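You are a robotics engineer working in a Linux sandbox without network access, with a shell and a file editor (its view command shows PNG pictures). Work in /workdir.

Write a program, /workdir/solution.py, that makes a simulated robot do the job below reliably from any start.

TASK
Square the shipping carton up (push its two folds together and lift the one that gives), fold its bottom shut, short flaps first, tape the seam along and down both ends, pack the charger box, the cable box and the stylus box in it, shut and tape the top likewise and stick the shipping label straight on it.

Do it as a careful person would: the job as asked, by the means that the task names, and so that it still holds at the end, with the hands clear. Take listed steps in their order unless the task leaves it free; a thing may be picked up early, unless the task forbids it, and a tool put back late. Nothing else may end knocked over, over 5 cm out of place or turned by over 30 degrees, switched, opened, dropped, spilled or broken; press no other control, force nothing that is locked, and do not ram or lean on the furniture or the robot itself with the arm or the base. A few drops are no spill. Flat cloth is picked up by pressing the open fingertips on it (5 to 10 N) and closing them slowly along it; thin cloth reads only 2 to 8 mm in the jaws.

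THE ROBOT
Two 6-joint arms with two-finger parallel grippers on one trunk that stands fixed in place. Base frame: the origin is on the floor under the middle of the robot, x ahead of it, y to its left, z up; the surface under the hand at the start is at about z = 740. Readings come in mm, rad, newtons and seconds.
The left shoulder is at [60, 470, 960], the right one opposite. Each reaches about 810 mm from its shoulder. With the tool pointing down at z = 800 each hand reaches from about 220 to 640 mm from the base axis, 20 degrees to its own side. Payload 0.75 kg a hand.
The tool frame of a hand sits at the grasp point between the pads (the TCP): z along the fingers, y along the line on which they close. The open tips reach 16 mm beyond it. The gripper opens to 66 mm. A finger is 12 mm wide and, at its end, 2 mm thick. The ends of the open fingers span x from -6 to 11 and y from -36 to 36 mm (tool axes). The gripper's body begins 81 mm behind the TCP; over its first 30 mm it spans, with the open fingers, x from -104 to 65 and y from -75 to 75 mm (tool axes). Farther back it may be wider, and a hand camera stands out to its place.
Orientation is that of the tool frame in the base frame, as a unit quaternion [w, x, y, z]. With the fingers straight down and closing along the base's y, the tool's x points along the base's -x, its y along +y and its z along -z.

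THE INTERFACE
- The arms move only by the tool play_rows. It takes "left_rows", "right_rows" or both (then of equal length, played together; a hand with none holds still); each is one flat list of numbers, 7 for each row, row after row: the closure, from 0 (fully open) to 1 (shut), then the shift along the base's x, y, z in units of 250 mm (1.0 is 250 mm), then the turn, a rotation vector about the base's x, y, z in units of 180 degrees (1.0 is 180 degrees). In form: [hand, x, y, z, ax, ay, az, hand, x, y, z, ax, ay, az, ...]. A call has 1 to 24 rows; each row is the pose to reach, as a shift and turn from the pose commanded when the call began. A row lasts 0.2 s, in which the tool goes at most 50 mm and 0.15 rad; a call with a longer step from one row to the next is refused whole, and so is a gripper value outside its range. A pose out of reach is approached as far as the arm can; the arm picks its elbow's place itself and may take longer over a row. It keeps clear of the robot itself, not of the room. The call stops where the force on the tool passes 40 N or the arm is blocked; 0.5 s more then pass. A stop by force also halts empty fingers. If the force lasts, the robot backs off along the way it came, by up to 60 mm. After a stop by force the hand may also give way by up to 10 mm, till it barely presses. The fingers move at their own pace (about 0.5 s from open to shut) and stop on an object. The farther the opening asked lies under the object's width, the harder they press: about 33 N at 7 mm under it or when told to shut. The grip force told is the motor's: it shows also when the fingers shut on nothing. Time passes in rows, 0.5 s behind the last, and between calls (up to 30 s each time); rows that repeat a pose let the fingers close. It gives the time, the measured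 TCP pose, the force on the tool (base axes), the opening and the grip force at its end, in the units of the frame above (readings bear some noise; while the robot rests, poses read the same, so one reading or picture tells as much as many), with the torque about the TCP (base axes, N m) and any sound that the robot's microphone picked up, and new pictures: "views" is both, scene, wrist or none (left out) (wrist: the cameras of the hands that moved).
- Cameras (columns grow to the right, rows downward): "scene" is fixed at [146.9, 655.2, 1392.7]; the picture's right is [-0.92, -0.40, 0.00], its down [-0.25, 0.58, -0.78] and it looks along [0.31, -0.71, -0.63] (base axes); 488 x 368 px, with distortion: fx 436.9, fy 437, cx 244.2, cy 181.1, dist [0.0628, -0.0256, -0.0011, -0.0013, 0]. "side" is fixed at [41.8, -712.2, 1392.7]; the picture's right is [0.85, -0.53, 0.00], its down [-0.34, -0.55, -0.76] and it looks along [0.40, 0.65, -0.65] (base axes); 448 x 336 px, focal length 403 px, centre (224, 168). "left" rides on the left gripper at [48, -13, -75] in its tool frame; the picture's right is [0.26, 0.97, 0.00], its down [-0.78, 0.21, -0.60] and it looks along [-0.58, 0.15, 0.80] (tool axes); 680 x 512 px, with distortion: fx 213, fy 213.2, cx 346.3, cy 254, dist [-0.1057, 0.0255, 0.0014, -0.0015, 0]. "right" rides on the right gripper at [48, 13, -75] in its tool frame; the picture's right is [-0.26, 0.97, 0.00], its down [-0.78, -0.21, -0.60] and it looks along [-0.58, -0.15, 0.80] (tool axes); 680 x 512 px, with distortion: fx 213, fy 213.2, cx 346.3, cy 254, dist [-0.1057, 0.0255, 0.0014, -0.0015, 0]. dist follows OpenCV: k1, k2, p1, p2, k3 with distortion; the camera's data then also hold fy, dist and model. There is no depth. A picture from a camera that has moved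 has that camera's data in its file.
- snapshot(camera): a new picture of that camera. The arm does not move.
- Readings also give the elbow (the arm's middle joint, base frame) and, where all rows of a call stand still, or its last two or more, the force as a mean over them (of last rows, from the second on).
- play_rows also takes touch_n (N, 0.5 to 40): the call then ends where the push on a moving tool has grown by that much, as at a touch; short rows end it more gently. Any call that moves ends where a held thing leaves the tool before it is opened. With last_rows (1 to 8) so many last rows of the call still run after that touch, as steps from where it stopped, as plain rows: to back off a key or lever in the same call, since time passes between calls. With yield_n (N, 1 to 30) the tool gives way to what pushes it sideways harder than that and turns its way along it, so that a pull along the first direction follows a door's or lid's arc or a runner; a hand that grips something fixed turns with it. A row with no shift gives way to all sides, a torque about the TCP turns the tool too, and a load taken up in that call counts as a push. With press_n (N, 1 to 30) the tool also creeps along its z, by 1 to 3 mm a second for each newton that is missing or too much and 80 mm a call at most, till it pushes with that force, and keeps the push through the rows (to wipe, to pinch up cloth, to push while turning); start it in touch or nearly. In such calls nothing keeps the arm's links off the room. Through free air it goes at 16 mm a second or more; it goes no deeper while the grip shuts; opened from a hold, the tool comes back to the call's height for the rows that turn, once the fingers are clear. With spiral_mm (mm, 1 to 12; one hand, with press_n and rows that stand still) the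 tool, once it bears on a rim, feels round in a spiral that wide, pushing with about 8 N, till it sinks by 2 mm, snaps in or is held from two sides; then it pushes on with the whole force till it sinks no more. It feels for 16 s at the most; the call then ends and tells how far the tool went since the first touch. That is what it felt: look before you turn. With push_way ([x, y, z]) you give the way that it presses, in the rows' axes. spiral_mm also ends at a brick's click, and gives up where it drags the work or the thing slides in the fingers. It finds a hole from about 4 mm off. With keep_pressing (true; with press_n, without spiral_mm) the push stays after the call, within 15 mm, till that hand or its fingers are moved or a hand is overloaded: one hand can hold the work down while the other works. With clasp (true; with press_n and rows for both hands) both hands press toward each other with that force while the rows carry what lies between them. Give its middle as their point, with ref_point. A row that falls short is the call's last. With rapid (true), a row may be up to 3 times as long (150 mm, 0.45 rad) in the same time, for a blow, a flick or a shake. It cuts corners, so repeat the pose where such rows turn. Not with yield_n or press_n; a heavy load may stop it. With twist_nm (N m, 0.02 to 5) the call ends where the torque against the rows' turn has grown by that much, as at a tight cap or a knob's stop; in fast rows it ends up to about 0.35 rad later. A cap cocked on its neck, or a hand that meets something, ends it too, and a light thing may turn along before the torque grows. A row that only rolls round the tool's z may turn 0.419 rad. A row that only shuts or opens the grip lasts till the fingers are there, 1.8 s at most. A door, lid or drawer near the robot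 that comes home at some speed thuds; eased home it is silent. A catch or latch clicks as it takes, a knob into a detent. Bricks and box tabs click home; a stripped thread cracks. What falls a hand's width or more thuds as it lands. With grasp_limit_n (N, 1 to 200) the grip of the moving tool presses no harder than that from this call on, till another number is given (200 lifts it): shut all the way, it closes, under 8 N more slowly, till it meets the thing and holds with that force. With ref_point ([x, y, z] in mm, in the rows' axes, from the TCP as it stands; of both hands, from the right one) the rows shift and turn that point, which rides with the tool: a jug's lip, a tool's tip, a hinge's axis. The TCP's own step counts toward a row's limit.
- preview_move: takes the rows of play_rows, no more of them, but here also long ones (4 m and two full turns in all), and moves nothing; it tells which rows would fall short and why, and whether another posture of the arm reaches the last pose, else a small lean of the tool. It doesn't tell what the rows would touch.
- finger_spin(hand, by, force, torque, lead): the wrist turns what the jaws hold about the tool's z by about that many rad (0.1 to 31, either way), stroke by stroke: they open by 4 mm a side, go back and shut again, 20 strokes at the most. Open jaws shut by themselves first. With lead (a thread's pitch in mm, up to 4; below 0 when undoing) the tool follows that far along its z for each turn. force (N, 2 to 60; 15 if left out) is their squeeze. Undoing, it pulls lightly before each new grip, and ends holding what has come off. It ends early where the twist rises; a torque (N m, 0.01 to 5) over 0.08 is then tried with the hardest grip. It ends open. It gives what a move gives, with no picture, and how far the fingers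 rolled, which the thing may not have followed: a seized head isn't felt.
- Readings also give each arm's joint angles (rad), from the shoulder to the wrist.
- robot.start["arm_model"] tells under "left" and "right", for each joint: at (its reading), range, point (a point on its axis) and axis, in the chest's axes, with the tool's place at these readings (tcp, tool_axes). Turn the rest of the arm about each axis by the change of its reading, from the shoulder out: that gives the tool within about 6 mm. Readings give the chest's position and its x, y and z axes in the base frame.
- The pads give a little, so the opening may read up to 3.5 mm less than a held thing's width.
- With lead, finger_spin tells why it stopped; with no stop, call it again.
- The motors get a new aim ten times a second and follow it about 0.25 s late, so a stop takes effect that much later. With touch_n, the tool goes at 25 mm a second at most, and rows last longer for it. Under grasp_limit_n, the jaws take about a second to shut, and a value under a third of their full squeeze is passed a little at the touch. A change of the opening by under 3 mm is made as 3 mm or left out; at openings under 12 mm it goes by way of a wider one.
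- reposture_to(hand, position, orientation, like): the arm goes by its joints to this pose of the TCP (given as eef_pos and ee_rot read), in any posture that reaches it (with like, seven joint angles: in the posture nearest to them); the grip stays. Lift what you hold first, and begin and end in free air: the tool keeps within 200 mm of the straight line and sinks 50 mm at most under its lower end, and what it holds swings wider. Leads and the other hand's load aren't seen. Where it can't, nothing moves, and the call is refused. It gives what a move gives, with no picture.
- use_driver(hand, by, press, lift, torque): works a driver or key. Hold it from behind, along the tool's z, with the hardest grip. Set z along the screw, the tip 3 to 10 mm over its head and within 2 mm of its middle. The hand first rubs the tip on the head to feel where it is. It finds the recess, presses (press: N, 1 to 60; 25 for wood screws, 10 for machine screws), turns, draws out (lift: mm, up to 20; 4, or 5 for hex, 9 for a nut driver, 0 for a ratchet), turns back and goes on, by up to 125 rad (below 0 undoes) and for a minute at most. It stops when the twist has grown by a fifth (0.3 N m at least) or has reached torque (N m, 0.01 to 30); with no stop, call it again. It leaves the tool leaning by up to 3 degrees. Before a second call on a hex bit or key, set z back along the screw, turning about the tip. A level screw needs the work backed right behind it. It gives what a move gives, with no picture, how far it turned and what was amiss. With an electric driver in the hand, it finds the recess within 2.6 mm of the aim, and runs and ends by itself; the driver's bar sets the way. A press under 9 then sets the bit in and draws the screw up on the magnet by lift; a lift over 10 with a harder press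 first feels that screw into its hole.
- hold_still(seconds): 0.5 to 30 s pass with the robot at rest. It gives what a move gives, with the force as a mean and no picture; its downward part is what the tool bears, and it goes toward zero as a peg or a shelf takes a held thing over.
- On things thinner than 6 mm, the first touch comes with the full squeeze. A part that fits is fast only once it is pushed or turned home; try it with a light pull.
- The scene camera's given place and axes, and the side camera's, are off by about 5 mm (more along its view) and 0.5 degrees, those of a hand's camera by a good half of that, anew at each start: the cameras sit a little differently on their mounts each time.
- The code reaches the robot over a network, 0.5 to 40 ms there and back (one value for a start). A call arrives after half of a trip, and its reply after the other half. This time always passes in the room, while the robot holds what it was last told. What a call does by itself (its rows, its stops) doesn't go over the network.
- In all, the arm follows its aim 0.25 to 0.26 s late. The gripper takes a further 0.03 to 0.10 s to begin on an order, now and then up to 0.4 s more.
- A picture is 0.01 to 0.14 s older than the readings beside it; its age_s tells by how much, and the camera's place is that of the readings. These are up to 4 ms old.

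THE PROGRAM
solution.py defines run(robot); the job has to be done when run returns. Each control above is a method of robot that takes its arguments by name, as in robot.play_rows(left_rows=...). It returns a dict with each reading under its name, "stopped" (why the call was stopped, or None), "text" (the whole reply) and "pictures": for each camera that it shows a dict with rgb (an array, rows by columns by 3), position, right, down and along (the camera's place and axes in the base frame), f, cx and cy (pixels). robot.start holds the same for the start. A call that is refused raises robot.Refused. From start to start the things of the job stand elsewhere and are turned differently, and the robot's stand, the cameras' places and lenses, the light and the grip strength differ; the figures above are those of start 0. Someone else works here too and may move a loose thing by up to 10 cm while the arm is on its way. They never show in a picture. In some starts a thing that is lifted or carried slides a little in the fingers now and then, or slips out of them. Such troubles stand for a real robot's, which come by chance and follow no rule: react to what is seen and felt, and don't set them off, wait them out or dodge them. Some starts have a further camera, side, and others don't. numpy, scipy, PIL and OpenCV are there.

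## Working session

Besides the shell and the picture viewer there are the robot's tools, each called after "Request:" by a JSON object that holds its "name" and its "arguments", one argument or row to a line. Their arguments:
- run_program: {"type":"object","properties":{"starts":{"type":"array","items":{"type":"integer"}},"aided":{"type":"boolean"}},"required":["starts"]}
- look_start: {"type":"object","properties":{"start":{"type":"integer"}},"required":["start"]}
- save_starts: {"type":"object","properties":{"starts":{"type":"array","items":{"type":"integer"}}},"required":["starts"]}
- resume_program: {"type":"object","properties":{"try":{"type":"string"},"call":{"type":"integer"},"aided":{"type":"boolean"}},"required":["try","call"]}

Start 0 reads:
t: 0.0
left_eef_pos: [267.4, 113.1, 1079.5]
left_ee_rot: [-0.003, 0.0, 1.0, 0.006]
left_force: [0.3, 0.6, -0.1]
left_torque: [0.01, 0.02, -0.06]
left_opening: 66.0
left_finger_force: 0.2
left_joint angles: [1.044, 0.199, 0.0, 1.248, -0.002, 1.707, 1.044]
left_elbow: [119.1, 368.1, 1242.1]
right_eef_pos: [320.7, -150.5, 1024.3]
right_ee_rot: [-0.002, 0.0, 1.0, -0.004]
right_force: [-0.1, -0.2, -0.4]
right_torque: [0.0, 0.02, 0.01]
right_opening: 66.0
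right_finger_force: 0.1
right_joint angles: [0.887, 0.188, 0.0, 1.445, -0.002, 1.517, 0.887]
right_elbow: [132.1, -381.1, 1243.1]
chest position: [0.1, -0.2, 960.0]
chest axes: [[1.0, -0.0002, 0.0], [0.0002, 1.0, 0.0], [0.0, 0.0, 1.0]]
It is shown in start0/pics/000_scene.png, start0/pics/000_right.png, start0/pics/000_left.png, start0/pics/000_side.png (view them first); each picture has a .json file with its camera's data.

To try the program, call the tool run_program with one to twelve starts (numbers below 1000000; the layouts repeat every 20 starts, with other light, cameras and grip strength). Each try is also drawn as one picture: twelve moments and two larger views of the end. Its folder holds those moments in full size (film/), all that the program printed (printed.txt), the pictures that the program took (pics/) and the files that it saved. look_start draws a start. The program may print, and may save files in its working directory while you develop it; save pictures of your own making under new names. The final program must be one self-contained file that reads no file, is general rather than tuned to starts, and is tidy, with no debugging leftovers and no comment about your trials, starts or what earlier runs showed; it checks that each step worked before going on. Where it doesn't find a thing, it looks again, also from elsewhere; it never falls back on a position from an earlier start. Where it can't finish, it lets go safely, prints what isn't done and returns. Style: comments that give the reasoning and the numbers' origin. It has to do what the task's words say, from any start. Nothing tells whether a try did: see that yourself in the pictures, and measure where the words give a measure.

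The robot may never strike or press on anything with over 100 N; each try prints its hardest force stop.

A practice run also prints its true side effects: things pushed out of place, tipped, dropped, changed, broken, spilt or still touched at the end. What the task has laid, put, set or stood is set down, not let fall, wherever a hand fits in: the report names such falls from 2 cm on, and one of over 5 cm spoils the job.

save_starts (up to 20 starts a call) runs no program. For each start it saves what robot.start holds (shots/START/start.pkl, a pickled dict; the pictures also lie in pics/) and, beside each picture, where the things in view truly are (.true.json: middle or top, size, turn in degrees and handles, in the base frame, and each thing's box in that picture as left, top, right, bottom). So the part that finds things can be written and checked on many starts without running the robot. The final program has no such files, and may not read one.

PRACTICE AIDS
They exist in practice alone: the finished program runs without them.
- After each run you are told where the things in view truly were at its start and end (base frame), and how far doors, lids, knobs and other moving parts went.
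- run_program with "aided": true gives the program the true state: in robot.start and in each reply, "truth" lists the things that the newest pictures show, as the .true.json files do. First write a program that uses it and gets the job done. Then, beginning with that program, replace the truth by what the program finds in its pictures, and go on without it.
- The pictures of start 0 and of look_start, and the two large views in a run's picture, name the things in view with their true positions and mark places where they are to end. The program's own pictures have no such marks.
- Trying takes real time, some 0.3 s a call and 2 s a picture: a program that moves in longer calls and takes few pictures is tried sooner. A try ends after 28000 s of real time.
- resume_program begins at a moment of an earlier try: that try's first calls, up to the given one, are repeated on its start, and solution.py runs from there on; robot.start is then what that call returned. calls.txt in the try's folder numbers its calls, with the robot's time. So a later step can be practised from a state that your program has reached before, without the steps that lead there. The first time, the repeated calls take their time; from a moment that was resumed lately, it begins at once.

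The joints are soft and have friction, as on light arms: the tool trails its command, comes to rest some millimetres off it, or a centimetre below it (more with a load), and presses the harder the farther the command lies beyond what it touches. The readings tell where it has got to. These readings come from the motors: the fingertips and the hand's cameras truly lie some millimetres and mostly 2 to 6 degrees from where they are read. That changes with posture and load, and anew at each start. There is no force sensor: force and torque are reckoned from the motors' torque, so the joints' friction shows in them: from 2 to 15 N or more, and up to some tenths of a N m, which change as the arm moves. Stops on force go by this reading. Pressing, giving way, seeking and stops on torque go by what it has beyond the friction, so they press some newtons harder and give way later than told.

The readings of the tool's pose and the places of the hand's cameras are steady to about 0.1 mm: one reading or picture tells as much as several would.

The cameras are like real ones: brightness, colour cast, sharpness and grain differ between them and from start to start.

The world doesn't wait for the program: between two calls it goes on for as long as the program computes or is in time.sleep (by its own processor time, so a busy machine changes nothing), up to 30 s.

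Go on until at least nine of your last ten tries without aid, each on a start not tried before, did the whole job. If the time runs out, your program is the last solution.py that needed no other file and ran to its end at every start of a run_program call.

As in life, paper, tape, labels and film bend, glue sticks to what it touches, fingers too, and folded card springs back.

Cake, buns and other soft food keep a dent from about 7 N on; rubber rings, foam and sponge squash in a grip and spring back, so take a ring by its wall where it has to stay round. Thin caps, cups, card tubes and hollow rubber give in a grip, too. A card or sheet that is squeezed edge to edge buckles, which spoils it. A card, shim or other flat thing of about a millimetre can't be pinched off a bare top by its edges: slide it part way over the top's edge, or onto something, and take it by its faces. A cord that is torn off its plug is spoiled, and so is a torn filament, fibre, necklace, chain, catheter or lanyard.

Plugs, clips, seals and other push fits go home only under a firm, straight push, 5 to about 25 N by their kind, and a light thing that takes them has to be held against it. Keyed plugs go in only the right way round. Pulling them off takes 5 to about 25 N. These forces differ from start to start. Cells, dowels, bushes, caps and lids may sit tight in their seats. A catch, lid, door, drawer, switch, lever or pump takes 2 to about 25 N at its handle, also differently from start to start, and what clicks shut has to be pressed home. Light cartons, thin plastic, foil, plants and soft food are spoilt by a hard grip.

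```bash
cd /workdir; ls -laR . | head -50; cat start0/pics/*.json; nproc; free -g; python3 -V
```

```text
.:
total 16
drwxr-xr-x  4 agent agent 4096 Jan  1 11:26 .
drwxr-xr-x 22 root  root  4096 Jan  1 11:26 ..
drwxr-xr-x  2 agent agent 4096 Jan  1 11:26 pics
drwxr-xr-x  3 agent agent 4096 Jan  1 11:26 start0

./pics:
total 8
drwxr-xr-x 2 agent agent 4096 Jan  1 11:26 .
drwxr-xr-x 4 agent agent 4096 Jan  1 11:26 ..

./start0:
total 12
drwxr-xr-x 3 agent agent 4096 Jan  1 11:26 .
drwxr-xr-x 4 agent agent 4096 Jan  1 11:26 ..
drwxr-xr-x 2 agent agent 4096 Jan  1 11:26 pics

./start0/pics:
total 1336
drwxr-xr-x 2 agent agent   4096 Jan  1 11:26 .
drwxr-xr-x 3 agent agent   4096 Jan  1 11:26 ..
-rw-r--r-- 1 agent agent    274 Jan  1  1970 000_left.json
-rw-r--r-- 1 agent agent 425054 Jan  1  1970 000_left.png
-rw-r--r-- 1 agent agent    275 Jan  1  1970 000_right.json
-rw-r--r-- 1 agent agent 411923 Jan  1  1970 000_right.png
-rw-r--r-- 1 agent agent    275 Jan  1  1970 000_scene.json
-rw-r--r-- 1 agent agent 263565 Jan  1  1970 000_scene.png
-rw-r--r-- 1 agent agent    196 Jan  1  1970 000_side.json
-rw-r--r-- 1 agent agent 235600 Jan  1  1970 000_side.png
{"position": [218.9, 99.4, 1154.5], "right": [-0.2556, 0.9667, 0.0131], "down": [0.7782, 0.1977, 0.5961], "along": [0.5736, 0.1625, -0.8028], "f": 213.0, "cx": 346.3, "cy": 254.0, "fy": 213.2, "dist": [-0.1057, 0.0255, 0.0014, -0.0015, 0], "model": "radial", "age_s": 0.047}{"position": [272.9, -136.9, 1099.3], "right": [0.256, 0.9666, -0.008], "down": [0.7777, -0.201, 0.5956], "along": [0.5742, -0.1588, -0.8032], "f": 213.0, "cx": 346.3, "cy": 254.0, "fy": 213.2, "dist": [-0.1057, 0.0255, 0.0014, -0.0015, 0], "model": "radial", "age_s": 0.025}{"position": [146.9, 655.2, 1392.7], "right": [-0.9169, -0.3992, 0.0], "down":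 [-0.2516, 0.5778, -0.7765], "along": [0.31, -0.7119, -0.6302], "f": 436.9, "cx": 244.2, "cy": 181.1, "fy": 437.0, "dist": [0.0628, -0.0256, -0.0011, -0.0013, 0], "model": "radial", "age_s": 0.046}{"position": [41.8, -712.2, 1392.7], "right": [0.8508, -0.5255, 0.0], "down": [-0.3407, -0.5516, -0.7614], "along": [0.4001, 0.6478, -0.6483], "f": 403.2, "cx": 224.0, "cy": 168.0, "age_s": 0.042}2
               total        used        free      shared  buff/cache   available
Mem:               3           0           3           0           0           3
Swap:              0           0           0
Python 3.13.15
```

View /workdir/start0/pics/000_scene.png

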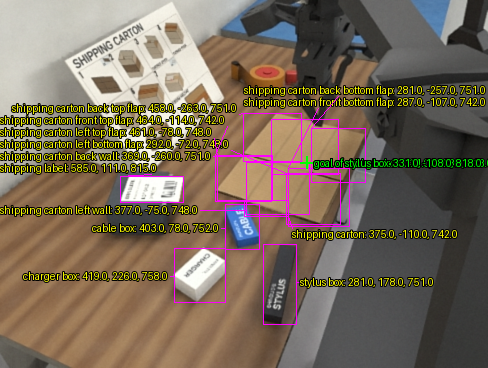

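View /workdir/start0/pics/000_right.png

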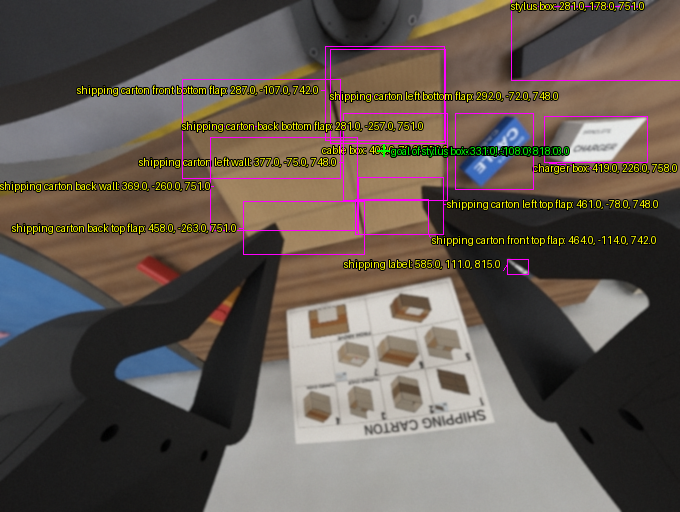

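View /workdir/start0/pics/000_left.png

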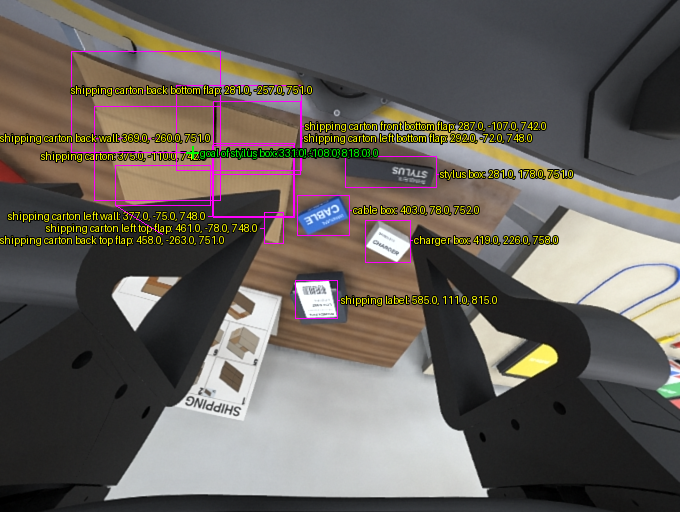

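View /workdir/start0/pics/000_side.png

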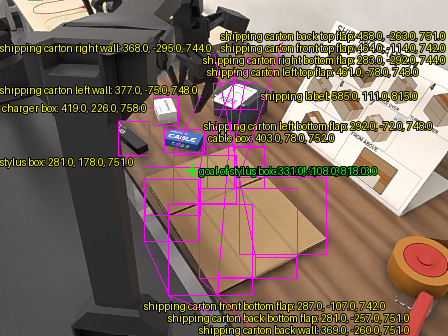

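Request:
{"name": "save_starts", "arguments": {
  "starts": [0,1,2,3,4,5,6,7,8,9,10,11,12,13,14,15,16,17,18,19]
}}

```text
shots/0: start.pkl, pics/000_scene.true.json, pics/000_right.true.json, pics/000_left.true.json, pics/000_side.true.json
shots/1: start.pkl, pics/000_scene.true.json, pics/000_right.true.json, pics/000_left.true.json, pics/000_side.true.json
shots/2: start.pkl, pics/000_scene.true.json, pics/000_right.true.json, pics/000_left.true.json, pics/000_side.true.json
shots/3: start.pkl, pics/000_scene.true.json, pics/000_right.true.json, pics/000_left.true.json, pics/000_side.true.json
shots/4: start.pkl, pics/000_scene.true.json, pics/000_right.true.json, pics/000_left.true.json, pics/000_side.true.json
shots/5: start.pkl, pics/000_scene.true.json, pics/000_right.true.json, pics/000_left.true.json, pics/000_side.true.json
shots/6: start.pkl, pics/000_scene.true.json, pics/000_right.true.json, pics/000_left.true.json, pics/000_side.true.json
shots/7: start.pkl, pics/000_scene.true.json, pics/000_right.true.json, pics/000_left.true.json, pics/000_side.true.json
shots/8: start.pkl, pics/000_scene.true.json, pics/000_right.true.json, pics/000_left.true.json, pics/000_side.true.json
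shots/9: start.pkl, pics/000_scene.true.json, pics/000_right.true.json, pics/000_left.true.json, pics/000_side.true.json
shots/10: start.pkl, pics/000_scene.true.json, pics/000_right.true.json, pics/000_left.true.json, pics/000_side.true.json
shots/11: start.pkl, pics/000_scene.true.json, pics/000_right.true.json, pics/000_left.true.json, pics/000_side.true.json
shots/12: start.pkl, pics/000_scene.true.json, pics/000_right.true.json, pics/000_left.true.json, pics/000_side.true.json
shots/13: start.pkl, pics/000_scene.true.json, pics/000_right.true.json, pics/000_left.true.json, pics/000_side.true.json
shots/14: start.pkl, pics/000_scene.true.json, pics/000_right.true.json, pics/000_left.true.json, pics/000_side.true.json
shots/15: start.pkl, pics/000_scene.true.json, pics/000_right.true.json, pics/000_left.true.json, pics/000_side.true.json
shots/16: start.pkl, pics/000_scene.true.json, pics/000_right.true.json, pics/000_left.true.json, pics/000_side.true.json
shots/17: start.pkl, pics/000_scene.true.json, pics/000_right.true.json, pics/000_left.true.json, pics/000_side.true.json
shots/18: start.pkl, pics/000_scene.true.json, pics/000_right.true.json, pics/000_left.true.json, pics/000_side.true.json
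shots/19: start.pkl, pics/000_scene.true.json, pics/000_right.true.json, pics/000_left.true.json, pics/000_side.true.json
```

```bash
cd /workdir; ls -R shots/0; for c in scene side left right; do echo == $c; cat shots/0/pics/000_$c.true.json; echo; done | head -c 14000
```

```text
shots/0:
pics
start.pkl

shots/0/pics:
000_left.json
000_left.png
000_left.true.json
000_right.json
000_right.png
000_right.true.json
000_scene.json
000_scene.png
000_scene.true.json
000_side.json
000_side.png
000_side.true.json
== scene
{"time_s": 0.0, "things": [{"name": "shipping carton", "centre": [375.0, -110.0, 742.0], "size": [220.0, 101.0, 4.0], "yaw": -92.0, "tilt": 0, "foot_top_z": [740.0, 743.0], "box": [244, 200, 288, 216]}, {"name": "charger box", "centre": [419.0, 226.0, 758.0], "size": [80.0, 52.0, 36.0], "yaw": 76.0, "tilt": 0, "foot_top_z": [740.0, 776.0], "box": [174, 248, 225, 302]}, {"name": "shipping carton inside", "top": [331.0, -108.0, 818.0], "size": [208.0, 138.0], "yaw": -92.0}, {"name": "cable box", "centre": [403.0, 78.0, 752.0], "size": [96.0, 45.0, 24.0], "yaw": -49.0, "tilt": 0, "foot_top_z": [740.0, 764.0], "box": [225, 204, 259, 249]}, {"name": "stylus box", "centre": [281.0, 178.0, 751.0], "size": [160.0, 32.0, 22.0], "yaw": -80.0, "tilt": 0, "foot_top_z": [740.0, 762.0], "box": [263, 244, 296, 324]}, {"name": "shipping label", "centre": [585.0, 111.0, 815.0], "size": [76.0, 114.0, 0.0], "yaw": -67.0, "tilt": 0, "foot_top_z": [814.0, 816.0], "box": [120, 176, 183, 202]}, {"name": "shipping carton left bottom flap", "centre": [292.0, -72.0, 748.0], "handles": [[261.0, -95.0, 749.0]], "moves": "turns", "axis": [-0.04, -1.0, 0.03], "pivot": [330.0, -73.0, 748.0], "now": 0.0, "shut_open": [90.0, 0.0], "box": [286, 173, 340, 224]}, {"name": "shipping carton front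 bottom flap", "centre": [287.0, -107.0, 742.0], "handles": [[258.0, -70.0, 742.0]], "moves": "turns", "axis": [0.04, 1.0, 0.0], "pivot": [325.0, -108.0, 742.0], "now": 0.0, "shut_open": [90.0, 0.0], "box": [288, 168, 349, 226]}, {"name": "shipping carton left wall", "centre": [377.0, -75.0, 748.0], "moves": "turns", "axis": [-1.0, 0.04, 0.0], "pivot": [374.0, -150.0, 749.0], "now": 2.0, "shut_open": [90.0, 0.0], "box": [246, 162, 309, 214]}, {"name": "shipping carton back bottom flap", "centre": [281.0, -257.0, 751.0], "handles": [[250.0, -291.0, 751.0]], "moves": "turns", "axis": [-0.04, -1.0, 0.0], "pivot": [319.0, -258.0, 751.0], "now": 0.0, "shut_open": [90.0, 0.0], "box": [311, 128, 365, 182]}, {"name": "shipping carton back wall", "centre": [369.0, -260.0, 751.0], "moves": "turns", "axis": [-1.0, 0.04, 0.0], "pivot": [365.0, -370.0, 749.0], "now": 178.0, "shut_open": [90.0, 0.0], "box": [271, 119, 338, 174]}, {"name": "shipping carton left top flap", "centre": [461.0, -78.0, 748.0], "handles": [[491.0, -79.0, 748.0]], "moves": "turns", "axis": [0.04, 1.0, -0.03], "pivot": [423.0, -77.0, 748.0], "now": 0.0, "shut_open": [90.0, 0.0], "box": [217, 155, 272, 200]}, {"name": "shipping carton right bottom flap", "centre": [283.0, -292.0, 744.0], "handles": [[254.0, -267.0, 744.0]], "moves": "turns", "axis": [0.04, 1.0, -0.03], "pivot": [321.0, -293.0, 744.0], "now": -0.0, "shut_open": [90.0, 0.0]}, {"name": "shipping carton front top flap", "centre": [464.0, -114.0, 742.0], "handles": [[494.0, -115.0, 742.0]], "moves": "turns", "axis": [-0.04, -1.0, 0.0], "pivot": [426.0, -112.0, 742.0], "now": 0.0, "shut_open": [90.0, 0.0], "box": [215, 155, 271, 201]}, {"name": "shipping carton right wall", "centre": [368.0, -295.0, 744.0], "moves": "turns", "axis": [-1.0, 0.04, 0.0],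 "pivot": [371.0, -220.0, 743.0], "now": 2.0, "shut_open": [90.0, 0.0]}, {"name": "shipping carton back top flap", "centre": [458.0, -263.0, 751.0], "handles": [[488.0, -265.0, 751.0]], "moves": "turns", "axis": [0.04, 1.0, 0.0], "pivot": [420.0, -262.0, 751.0], "now": 0.0, "shut_open": [90.0, 0.0], "box": [243, 113, 301, 161]}]}
== side
{"time_s": 0.0, "things": [{"name": "shipping carton", "centre": [375.0, -110.0, 742.0], "size": [220.0, 101.0, 4.0], "yaw": -92.0, "tilt": 0, "foot_top_z": [740.0, 743.0]}, {"name": "charger box", "centre": [419.0, 226.0, 758.0], "size": [80.0, 52.0, 36.0], "yaw": 76.0, "tilt": 0, "foot_top_z": [740.0, 776.0], "box": [153, 97, 178, 125]}, {"name": "shipping carton inside", "top": [331.0, -108.0, 818.0], "size": [208.0, 138.0], "yaw": -92.0}, {"name": "cable box", "centre": [403.0, 78.0, 752.0], "size": [96.0, 45.0, 24.0], "yaw": -49.0, "tilt": 0, "foot_top_z": [740.0, 764.0], "box": [164, 129, 204, 152]}, {"name": "stylus box", "centre": [281.0, 178.0, 751.0], "size": [160.0, 32.0, 22.0], "yaw": -80.0, "tilt": 0, "foot_top_z": [740.0, 762.0], "box": [118, 121, 149, 155]}, {"name": "shipping label", "centre": [585.0, 111.0, 815.0], "size": [76.0, 114.0, 0.0], "yaw": -67.0, "tilt": 0, "foot_top_z": [814.0, 816.0], "box": [213, 83, 257, 109]}, {"name": "shipping carton left bottom flap", "centre": [292.0, -72.0, 748.0], "handles": [[261.0, -95.0, 749.0]], "moves": "turns", "axis": [-0.04, -1.0, 0.03], "pivot": [330.0, -73.0, 748.0], "now": 0.0, "shut_open": [90.0, 0.0], "box": [145, 167, 200, 215]}, {"name": "shipping carton front bottom flap", "centre": [287.0, -107.0, 742.0], "handles": [[258.0, -70.0, 742.0]], "moves": "turns", "axis": [0.04, 1.0, 0.0], "pivot": [325.0, -108.0, 742.0], "now": 0.0, "shut_open": [90.0, 0.0], "box": [144,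 179, 198, 241]}, {"name": "shipping carton left wall", "centre": [377.0, -75.0, 748.0], "moves": "turns", "axis": [-1.0, 0.04, 0.0], "pivot": [374.0, -150.0, 749.0], "now": 2.0, "shut_open": [90.0, 0.0], "box": [173, 155, 236, 203]}, {"name": "shipping carton back bottom flap", "centre": [281.0, -257.0, 751.0], "handles": [[250.0, -291.0, 751.0]], "moves": "turns", "axis": [-0.04, -1.0, 0.0], "pivot": [319.0, -258.0, 751.0], "now": 0.0, "shut_open": [90.0, 0.0], "box": [168, 204, 252, 295]}, {"name": "shipping carton back wall", "centre": [369.0, -260.0, 751.0], "moves": "turns", "axis": [-1.0, 0.04, 0.0], "pivot": [365.0, -370.0, 749.0], "now": 178.0, "shut_open": [90.0, 0.0], "box": [199, 188, 297, 278]}, {"name": "shipping carton left top flap", "centre": [461.0, -78.0, 748.0], "handles": [[491.0, -79.0, 748.0]], "moves": "turns", "axis": [0.04, 1.0, -0.03], "pivot": [423.0, -77.0, 748.0], "now": 0.0, "shut_open": [90.0, 0.0], "box": [207, 146, 264, 188]}, {"name": "shipping carton right bottom flap", "centre": [283.0, -292.0, 744.0], "handles": [[254.0, -267.0, 744.0]], "moves": "turns", "axis": [0.04, 1.0, -0.03], "pivot": [321.0, -293.0, 744.0], "now": -0.0, "shut_open": [90.0, 0.0], "box": [218, 277, 252, 295]}, {"name": "shipping carton front top flap", "centre": [464.0, -114.0, 742.0], "handles": [[494.0, -115.0, 742.0]], "moves": "turns", "axis": [-0.04, -1.0, 0.0], "pivot": [426.0, -112.0, 742.0], "now": 0.0, "shut_open": [90.0, 0.0], "box": [234, 147, 264, 188]}, {"name": "shipping carton right wall", "centre": [368.0, -295.0, 744.0], "moves": "turns", "axis": [-1.0, 0.04, 0.0], "pivot": [371.0, -220.0, 743.0], "now": 2.0, "shut_open": [90.0, 0.0], "box": [255, 257, 296, 278]}, {"name": "shipping carton back top flap", "centre": [458.0, -263.0, 751.0], "handles":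 [[488.0, -265.0, 751.0]], "moves": "turns", "axis": [0.04, 1.0, 0.0], "pivot": [420.0, -262.0, 751.0], "now": 0.0, "shut_open": [90.0, 0.0], "box": [239, 177, 326, 254]}]}
== left
{"time_s": 0.0, "things": [{"name": "shipping carton", "centre": [375.0, -110.0, 742.0], "size": [220.0, 101.0, 4.0], "yaw": -92.0, "tilt": 0, "foot_top_z": [740.0, 743.0], "box": [213, 143, 294, 217]}, {"name": "charger box", "centre": [419.0, 226.0, 758.0], "size": [80.0, 52.0, 36.0], "yaw": 76.0, "tilt": 0, "foot_top_z": [740.0, 776.0], "box": [365, 220, 410, 262]}, {"name": "shipping carton inside", "top": [331.0, -108.0, 818.0], "size": [208.0, 138.0], "yaw": -92.0}, {"name": "cable box", "centre": [403.0, 78.0, 752.0], "size": [96.0, 45.0, 24.0], "yaw": -49.0, "tilt": 0, "foot_top_z": [740.0, 764.0], "box": [297, 195, 349, 235]}, {"name": "stylus box", "centre": [281.0, 178.0, 751.0], "size": [160.0, 32.0, 22.0], "yaw": -80.0, "tilt": 0, "foot_top_z": [740.0, 762.0], "box": [345, 156, 436, 187]}, {"name": "shipping label", "centre": [585.0, 111.0, 815.0], "size": [76.0, 114.0, 0.0], "yaw": -67.0, "tilt": 0, "foot_top_z": [814.0, 816.0], "box": [295, 280, 337, 318]}, {"name": "shipping carton left bottom flap", "centre": [292.0, -72.0, 748.0], "handles": [[261.0, -95.0, 749.0]], "moves": "turns", "axis": [-0.04, -1.0, 0.03], "pivot": [330.0, -73.0, 748.0], "now": 0.0, "shut_open": [90.0, 0.0], "box": [213, 101, 300, 174]}, {"name": "shipping carton front bottom flap", "centre": [287.0, -107.0, 742.0], "handles": [[258.0, -70.0, 742.0]], "moves": "turns", "axis": [0.04, 1.0, 0.0], "pivot": [325.0, -108.0, 742.0], "now": 0.0, "shut_open": [90.0, 0.0], "box": [176, 85, 301, 170]}, {"name": "shipping carton left wall", "centre": [377.0, -75.0, 748.0], "moves": "turns", "axis": [-1.0, 0.04, 0.0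], "pivot": [374.0, -150.0, 749.0], "now": 2.0, "shut_open": [90.0, 0.0], "box": [212, 145, 293, 216]}, {"name": "shipping carton back bottom flap", "centre": [281.0, -257.0, 751.0], "handles": [[250.0, -291.0, 751.0]], "moves": "turns", "axis": [-0.04, -1.0, 0.0], "pivot": [319.0, -258.0, 751.0], "now": 0.0, "shut_open": [90.0, 0.0], "box": [71, 51, 220, 152]}, {"name": "shipping carton back wall", "centre": [369.0, -260.0, 751.0], "moves": "turns", "axis": [-1.0, 0.04, 0.0], "pivot": [365.0, -370.0, 749.0], "now": 178.0, "shut_open": [90.0, 0.0], "box": [94, 106, 220, 200]}, {"name": "shipping carton left top flap", "centre": [461.0, -78.0, 748.0], "handles": [[491.0, -79.0, 748.0]], "moves": "turns", "axis": [0.04, 1.0, -0.03], "pivot": [423.0, -77.0, 748.0], "now": 0.0, "shut_open": [90.0, 0.0], "box": [264, 212, 283, 243]}, {"name": "shipping carton right bottom flap", "centre": [283.0, -292.0, 744.0], "handles": [[254.0, -267.0, 744.0]], "moves": "turns", "axis": [0.04, 1.0, -0.03], "pivot": [321.0, -293.0, 744.0], "now": -0.0, "shut_open": [90.0, 0.0]}, {"name": "shipping carton front top flap", "centre": [464.0, -114.0, 742.0], "handles": [[494.0, -115.0, 742.0]], "moves": "turns", "axis": [-0.04, -1.0, 0.0], "pivot": [426.0, -112.0, 742.0], "now": 0.0, "shut_open": [90.0, 0.0]}, {"name": "shipping carton right wall", "centre": [368.0, -295.0, 744.0], "moves": "turns", "axis": [-1.0, 0.04, 0.0], "pivot": [371.0, -220.0, 743.0], "now": 2.0, "shut_open": [90.0, 0.0]}, {"name": "shipping carton back top flap", "centre": [458.0, -263.0, 751.0], "handles": [[488.0, -265.0, 751.0]], "moves": "turns", "axis": [0.04, 1.0, 0.0], "pivot": [420.0, -262.0, 751.0], "now": 0.0, "shut_open": [90.0, 0.0], "box": [115, 165, 210, 205]}]}
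== right
{"time_s": 0.0, "things": [{"name": "shipping carton", "centre": [375.0, -110.0, 742.0], "size": [220.0, 101.0, 4.0], "yaw": -92.0, "tilt": 0, "foot_top_z": [740.0, 743.0]}, {"name": "charger box", "centre": [419.0, 226.0, 758.0], "size": [80.0, 52.0, 36.0], "yaw": 76.0, "tilt": 0, "foot_top_z": [740.0, 776.0], "box": [544, 116, 647, 162]}, {"name": "shipping carton inside", "top": [331.0, -108.0, 818.0], "size": [208.0, 138.0], "yaw": -92.0}, {"name": "cable box", "centre": [403.0, 78.0, 752.0], "size": [96.0, 45.0, 24.0], "yaw": -49.0, "tilt": 0, "foot_top_z": [740.0, 764.0], "box": [455, 113, 533, 189]}, {"name": "stylus box", "centre": [281.0, 178.0, 751.0], "size": [160.0, 32.0, 22.0], "yaw": -80.0, "tilt": 0, "foot_top_z": [740.0, 762.0], "box": [511, -70, 767, 80]}, {"name": "shipping label", "centre": [585.0, 111.0, 815.0], "size": [76.0, 114.0, 0.0], "yaw": -67.0, "tilt": 0, "foot_top_z": [814.0, 816.0], "box": [507, 259, 528, 274]}, {"name": "shipping carton left bottom flap", "centre": [292.0, -72.0, 748.0], "handles": [[261.0, -95.0, 749.0]], "moves": "turns", "axis": [-0.04, -1.0, 0.03], "pivot": [330.0, -73.0, 748.0], "now": 0.0, "shut_open": [90.0, 0.0], "box": [330, 49, 445, 143]}, {"name": "shipping carton front bottom flap", "centre": [287.0, -107.0, 742.0], "handles": [[258.0, -70.0, 742.0]], "moves": "turns", "axis": [0.04, 1.0, 0.0], "pivot": [325.0, -108.0, 742.0], "now": 0.0, "shut_open": [90.0, 0.0], "box": [325, 46, 444, 140]}, {"name": "shipping carton left wall", "centre": [377.0, -75.0, 748.0], "moves": "turns", "axis": [-1.0, 0.04, 0.0], "pivot": [374.0, -150.0, 749.0], "now": 2.0, "shut_open": [90.0, 0.0], "box": [343, 113, 447, 200]}, {"name": "shipping carton back bottom flap", "centre": [281.0, -257.0, 751.0], "handles": [[250.0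, -291.0, 751.0]], "moves": "turns", "axis": [-0.04, -1.0, 0.0], "pivot": [319.0, -258.0, 751.0], "now": 0.0, "shut_open": [90.0, 0.0], "box": [182, 79, 340, 178]}, {"name": "shipping carton back wall", "centre": [369.0, -260.0, 751.0], "moves": "turns", "axis": [-1.0, 0.04, 0.0], "pivot": [365.0, -370.0, 749.0], "now": 178.0, "shut_open": [90.0, 0.0], "box": [210, 137, 357, 230]}, {"name": "shipping carton left top flap", "centre": [461.0, -78.0, 748.0], "handles": [[491.0, -79.0, 748.0]], "moves": "turns", "axis": [0.04, 1.0, -0.03], "pivot": [423.0, -77.0, 748.0], "now": 0.0, "shut_open": [90.0, 0.0], "box": [358, 177, 443, 234]}, {"name": "shipping carton right bottom flap", "centre": [283.0, -292.0, 744.0], "handles": [[254.0, -267.0, 744.0]], "moves": "turns", "axis": [0.04, 1.0, -0.03], "pivot": [321.0, -293.0, 744.0], "now": -0.0, "shut_open": [90.0, 0.0]}, {"name": "shipping carton front top flap", "centre": [464.0, -114.0, 742.0], "handles": [[494.0, -115.0, 742.0]], "moves": "turns", "axis": [-0.04, -1.0, 0.0], "pivot": [426.0, -112.0, 742.0], "now": 0.0, "shut_open": [90.0, 0.0], "box": [355, 199, 428, 234]}, {"name": "shipping carton right wall", "centre": [368.0, -295.0, 744.0], "moves": "turns", "axis": [-1.0, 0.04, 0.0], "pivot": [371.0, -220.0, 743.0], "now": 2.0, "shut_open": [90.0, 0.0]}, {"name": "shipping carton back top flap", "centre": [458.0, -263.0, 751.0], "handles": [[488.0, -265.0, 751.0]], "moves": "turns", "axis": [0.04, 1.0, 0.0], "pivot": [420.0, -262.0, 751.0], "now": 0.0, "shut_open": [90.0, 0.0], "box": [243, 201, 364, 254]}]}
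```

```bash
cd /workdir; python3 -c "
import pickle,numpy as np
d=pickle.load(open('shots/0/start.pkl','rb'))
for k,v in d.items():
    if k=='pictures':
        for c,p in v.items(): print(c,{a:(b.shape if hasattr(b,'shape') and a=='rgb' else b) for a,b in p.items()})
    else: print(k,':',v)
"; pip list 2>/dev/null
```

```text
stopped : None
text : t: 0.0
left_eef_pos: [267.4, 113.1, 1079.5]
left_ee_rot: [-0.003, 0.0, 1.0, 0.006]
left_force: [0.3, 0.6, -0.1]
left_torque: [0.01, 0.02, -0.06]
left_opening: 66.0
left_finger_force: 0.2
left_joint angles: [1.044, 0.199, 0.0, 1.248, -0.002, 1.707, 1.044]
left_elbow: [119.1, 368.1, 1242.1]
right_eef_pos: [320.7, -150.5, 1024.3]
right_ee_rot: [-0.002, 0.0, 1.0, -0.004]
right_force: [-0.1, -0.2, -0.4]
right_torque: [0.0, 0.02, 0.01]
right_opening: 66.0
right_finger_force: 0.1
right_joint angles: [0.887, 0.188, 0.0, 1.445, -0.002, 1.517, 0.887]
right_elbow: [132.1, -381.1, 1243.1]
chest position: [0.1, -0.2, 960.0]
chest axes: [[1.0, -0.0002, 0.0], [0.0002, 1.0, 0.0], [0.0, 0.0, 1.0]]
t : 0.0
left_eef_pos : [267.4, 113.1, 1079.5]
left_ee_rot : [-0.003, 0.0, 1.0, 0.006]
left_force : [0.3, 0.6, -0.1]
left_torque : [0.01, 0.02, -0.06]
left_opening : 66.0
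left_finger_force : 0.2
left_joint angles : [1.044, 0.199, 0.0, 1.248, -0.002, 1.707, 1.044]
left_elbow : [119.1, 368.1, 1242.1]
right_eef_pos : [320.7, -150.5, 1024.3]
right_ee_rot : [-0.002, 0.0, 1.0, -0.004]
right_force : [-0.1, -0.2, -0.4]
right_torque : [0.0, 0.02, 0.01]
right_opening : 66.0
right_finger_force : 0.1
right_joint angles : [0.887, 0.188, 0.0, 1.445, -0.002, 1.517, 0.887]
right_elbow : [132.1, -381.1, 1243.1]
chest position : [0.1, -0.2, 960.0]
chest axes : [[1.0, -0.0002, 0.0], [0.0002, 1.0, 0.0], [0.0, 0.0, 1.0]]
scene {'position': array([ 146.9,  655.2, 1392.7]), 'right': array([-0.9169, -0.3992,  0.    ]), 'down': array([-0.2516,  0.5778, -0.7765]), 'along': array([ 0.31  , -0.7119, -0.6302]), 'f': 436.9, 'cx': 244.2, 'cy': 181.1, 'fy': 437.0, 'dist': array([ 0.0628, -0.0256, -0.0011, -0.0013,  0.    ]), 'model': 'radial', 'age_s': 0.046, 'rgb': (368, 488, 3)}
right {'position': array([ 272.9, -136.9, 1099.3]), 'right': array([ 0.256 ,  0.9666, -0.008 ]), 'down': array([ 0.7777, -0.201 ,  0.5956]), 'along': array([ 0.5742, -0.1588, -0.8032]), 'f': 213.0, 'cx': 346.3, 'cy': 254.0, 'fy': 213.2, 'dist': array([-0.1057,  0.0255,  0.0014, -0.0015,  0.    ]), 'model': 'radial', 'age_s': 0.025, 'rgb': (512, 680, 3)}
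left {'position': array([ 218.9,   99.4, 1154.5]), 'right': array([-0.2556,  0.9667,  0.0131]), 'down': array([0.7782, 0.1977, 0.5961]), 'along': array([ 0.5736,  0.1625, -0.8028]), 'f': 213.0, 'cx': 346.3, 'cy': 254.0, 'fy': 213.2, 'dist': array([-0.1057,  0.0255,  0.0014, -0.0015,  0.    ]), 'model': 'radial', 'age_s': 0.047, 'rgb': (512, 680, 3)}
side {'position': array([  41.8, -712.2, 1392.7]), 'right': array([ 0.8508, -0.5255,  0.    ]), 'down': array([-0.3407, -0.5516, -0.7614]), 'along': array([ 0.4001,  0.6478, -0.6483]), 'f': 403.2, 'cx': 224.0, 'cy': 168.0, 'age_s': 0.042, 'rgb': (336, 448, 3)}
arm_model : {'left': {'at': [1.04458, 0.19914, 0.0, 1.24791, -0.00105, 1.7078, 1.04318], 'range': [[-3.05433, 3.05433], [-1.81514, 1.22173], [0.0, 0.0], [0.03491, 3.10669], [-3.05433, 3.05433], [-1.8326, 2.19911], [-3.05433, 3.05433]], 'point': [[60.0, 470.0, -48.1], [60.0, 470.0, 0.0], [60.0, 470.0, 0.0], [119.1, 368.2, 282.3], [218.8, 196.6, 307.0], [268.6, 110.8, 319.3], [268.1, 112.0, 214.6]], 'axis': [[0.0, 0.0, -1.0], [0.8647, 0.5023, 0.0], [0.0, 0.0, 0.0], [0.8647, 0.5023, 0.0], [-0.4984, 0.8581, -0.1234], [0.8646, 0.5024, 0.0011], [0.0057, -0.0119, 0.9999]], 'slides': [False, False, False, False, False, False, False], 'tcp': [267.6, 113.2, 119.6], 'tool_axes': [[-1.0, 0.0004, 0.0049], [0.0005, 0.9999, 0.0119], [-0.0049, 0.0119, -0.9999]]}, 'right': {'at': [0.88733, 0.18884, 0.0, 1.44583, -0.0014, 1.51634, 0.8868], 'range': [[-3.05433, 3.05433], [-1.81514, 1.22173], [0.0, 0.0], [0.03491, 3.10669], [-3.05433, 3.05433], [-1.8326, 2.19911], [-3.05433, 3.05433]], 'point': [[60.0, -470.0, -48.0], [60.0, -470.0, 0.0], [60.0, -470.0, 0.0], [132.5, -381.0, 283.5], [258.6, -226.2, 270.7], [321.6, -148.8, 264.3], [321.1, -149.7, 159.6]], 'axis': [[0.0, 0.0, 1.0], [-0.7754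, 0.6315, 0.0], [0.0, 0.0, 0.0], [-0.7754, 0.6315, 0.0], [0.6302, 0.7738, -0.0639], [-0.7754, 0.6314, -0.0014], [-0.0049, -0.0083, -1.0]], 'slides': [False, False, False, False, False, False, False], 'tcp': [320.7, -150.5, 64.6], 'tool_axes': [[-1.0, 0.0002, 0.0041], [0.0002, 1.0, -0.0083], [-0.0041, -0.0083, -1.0]]}}
```

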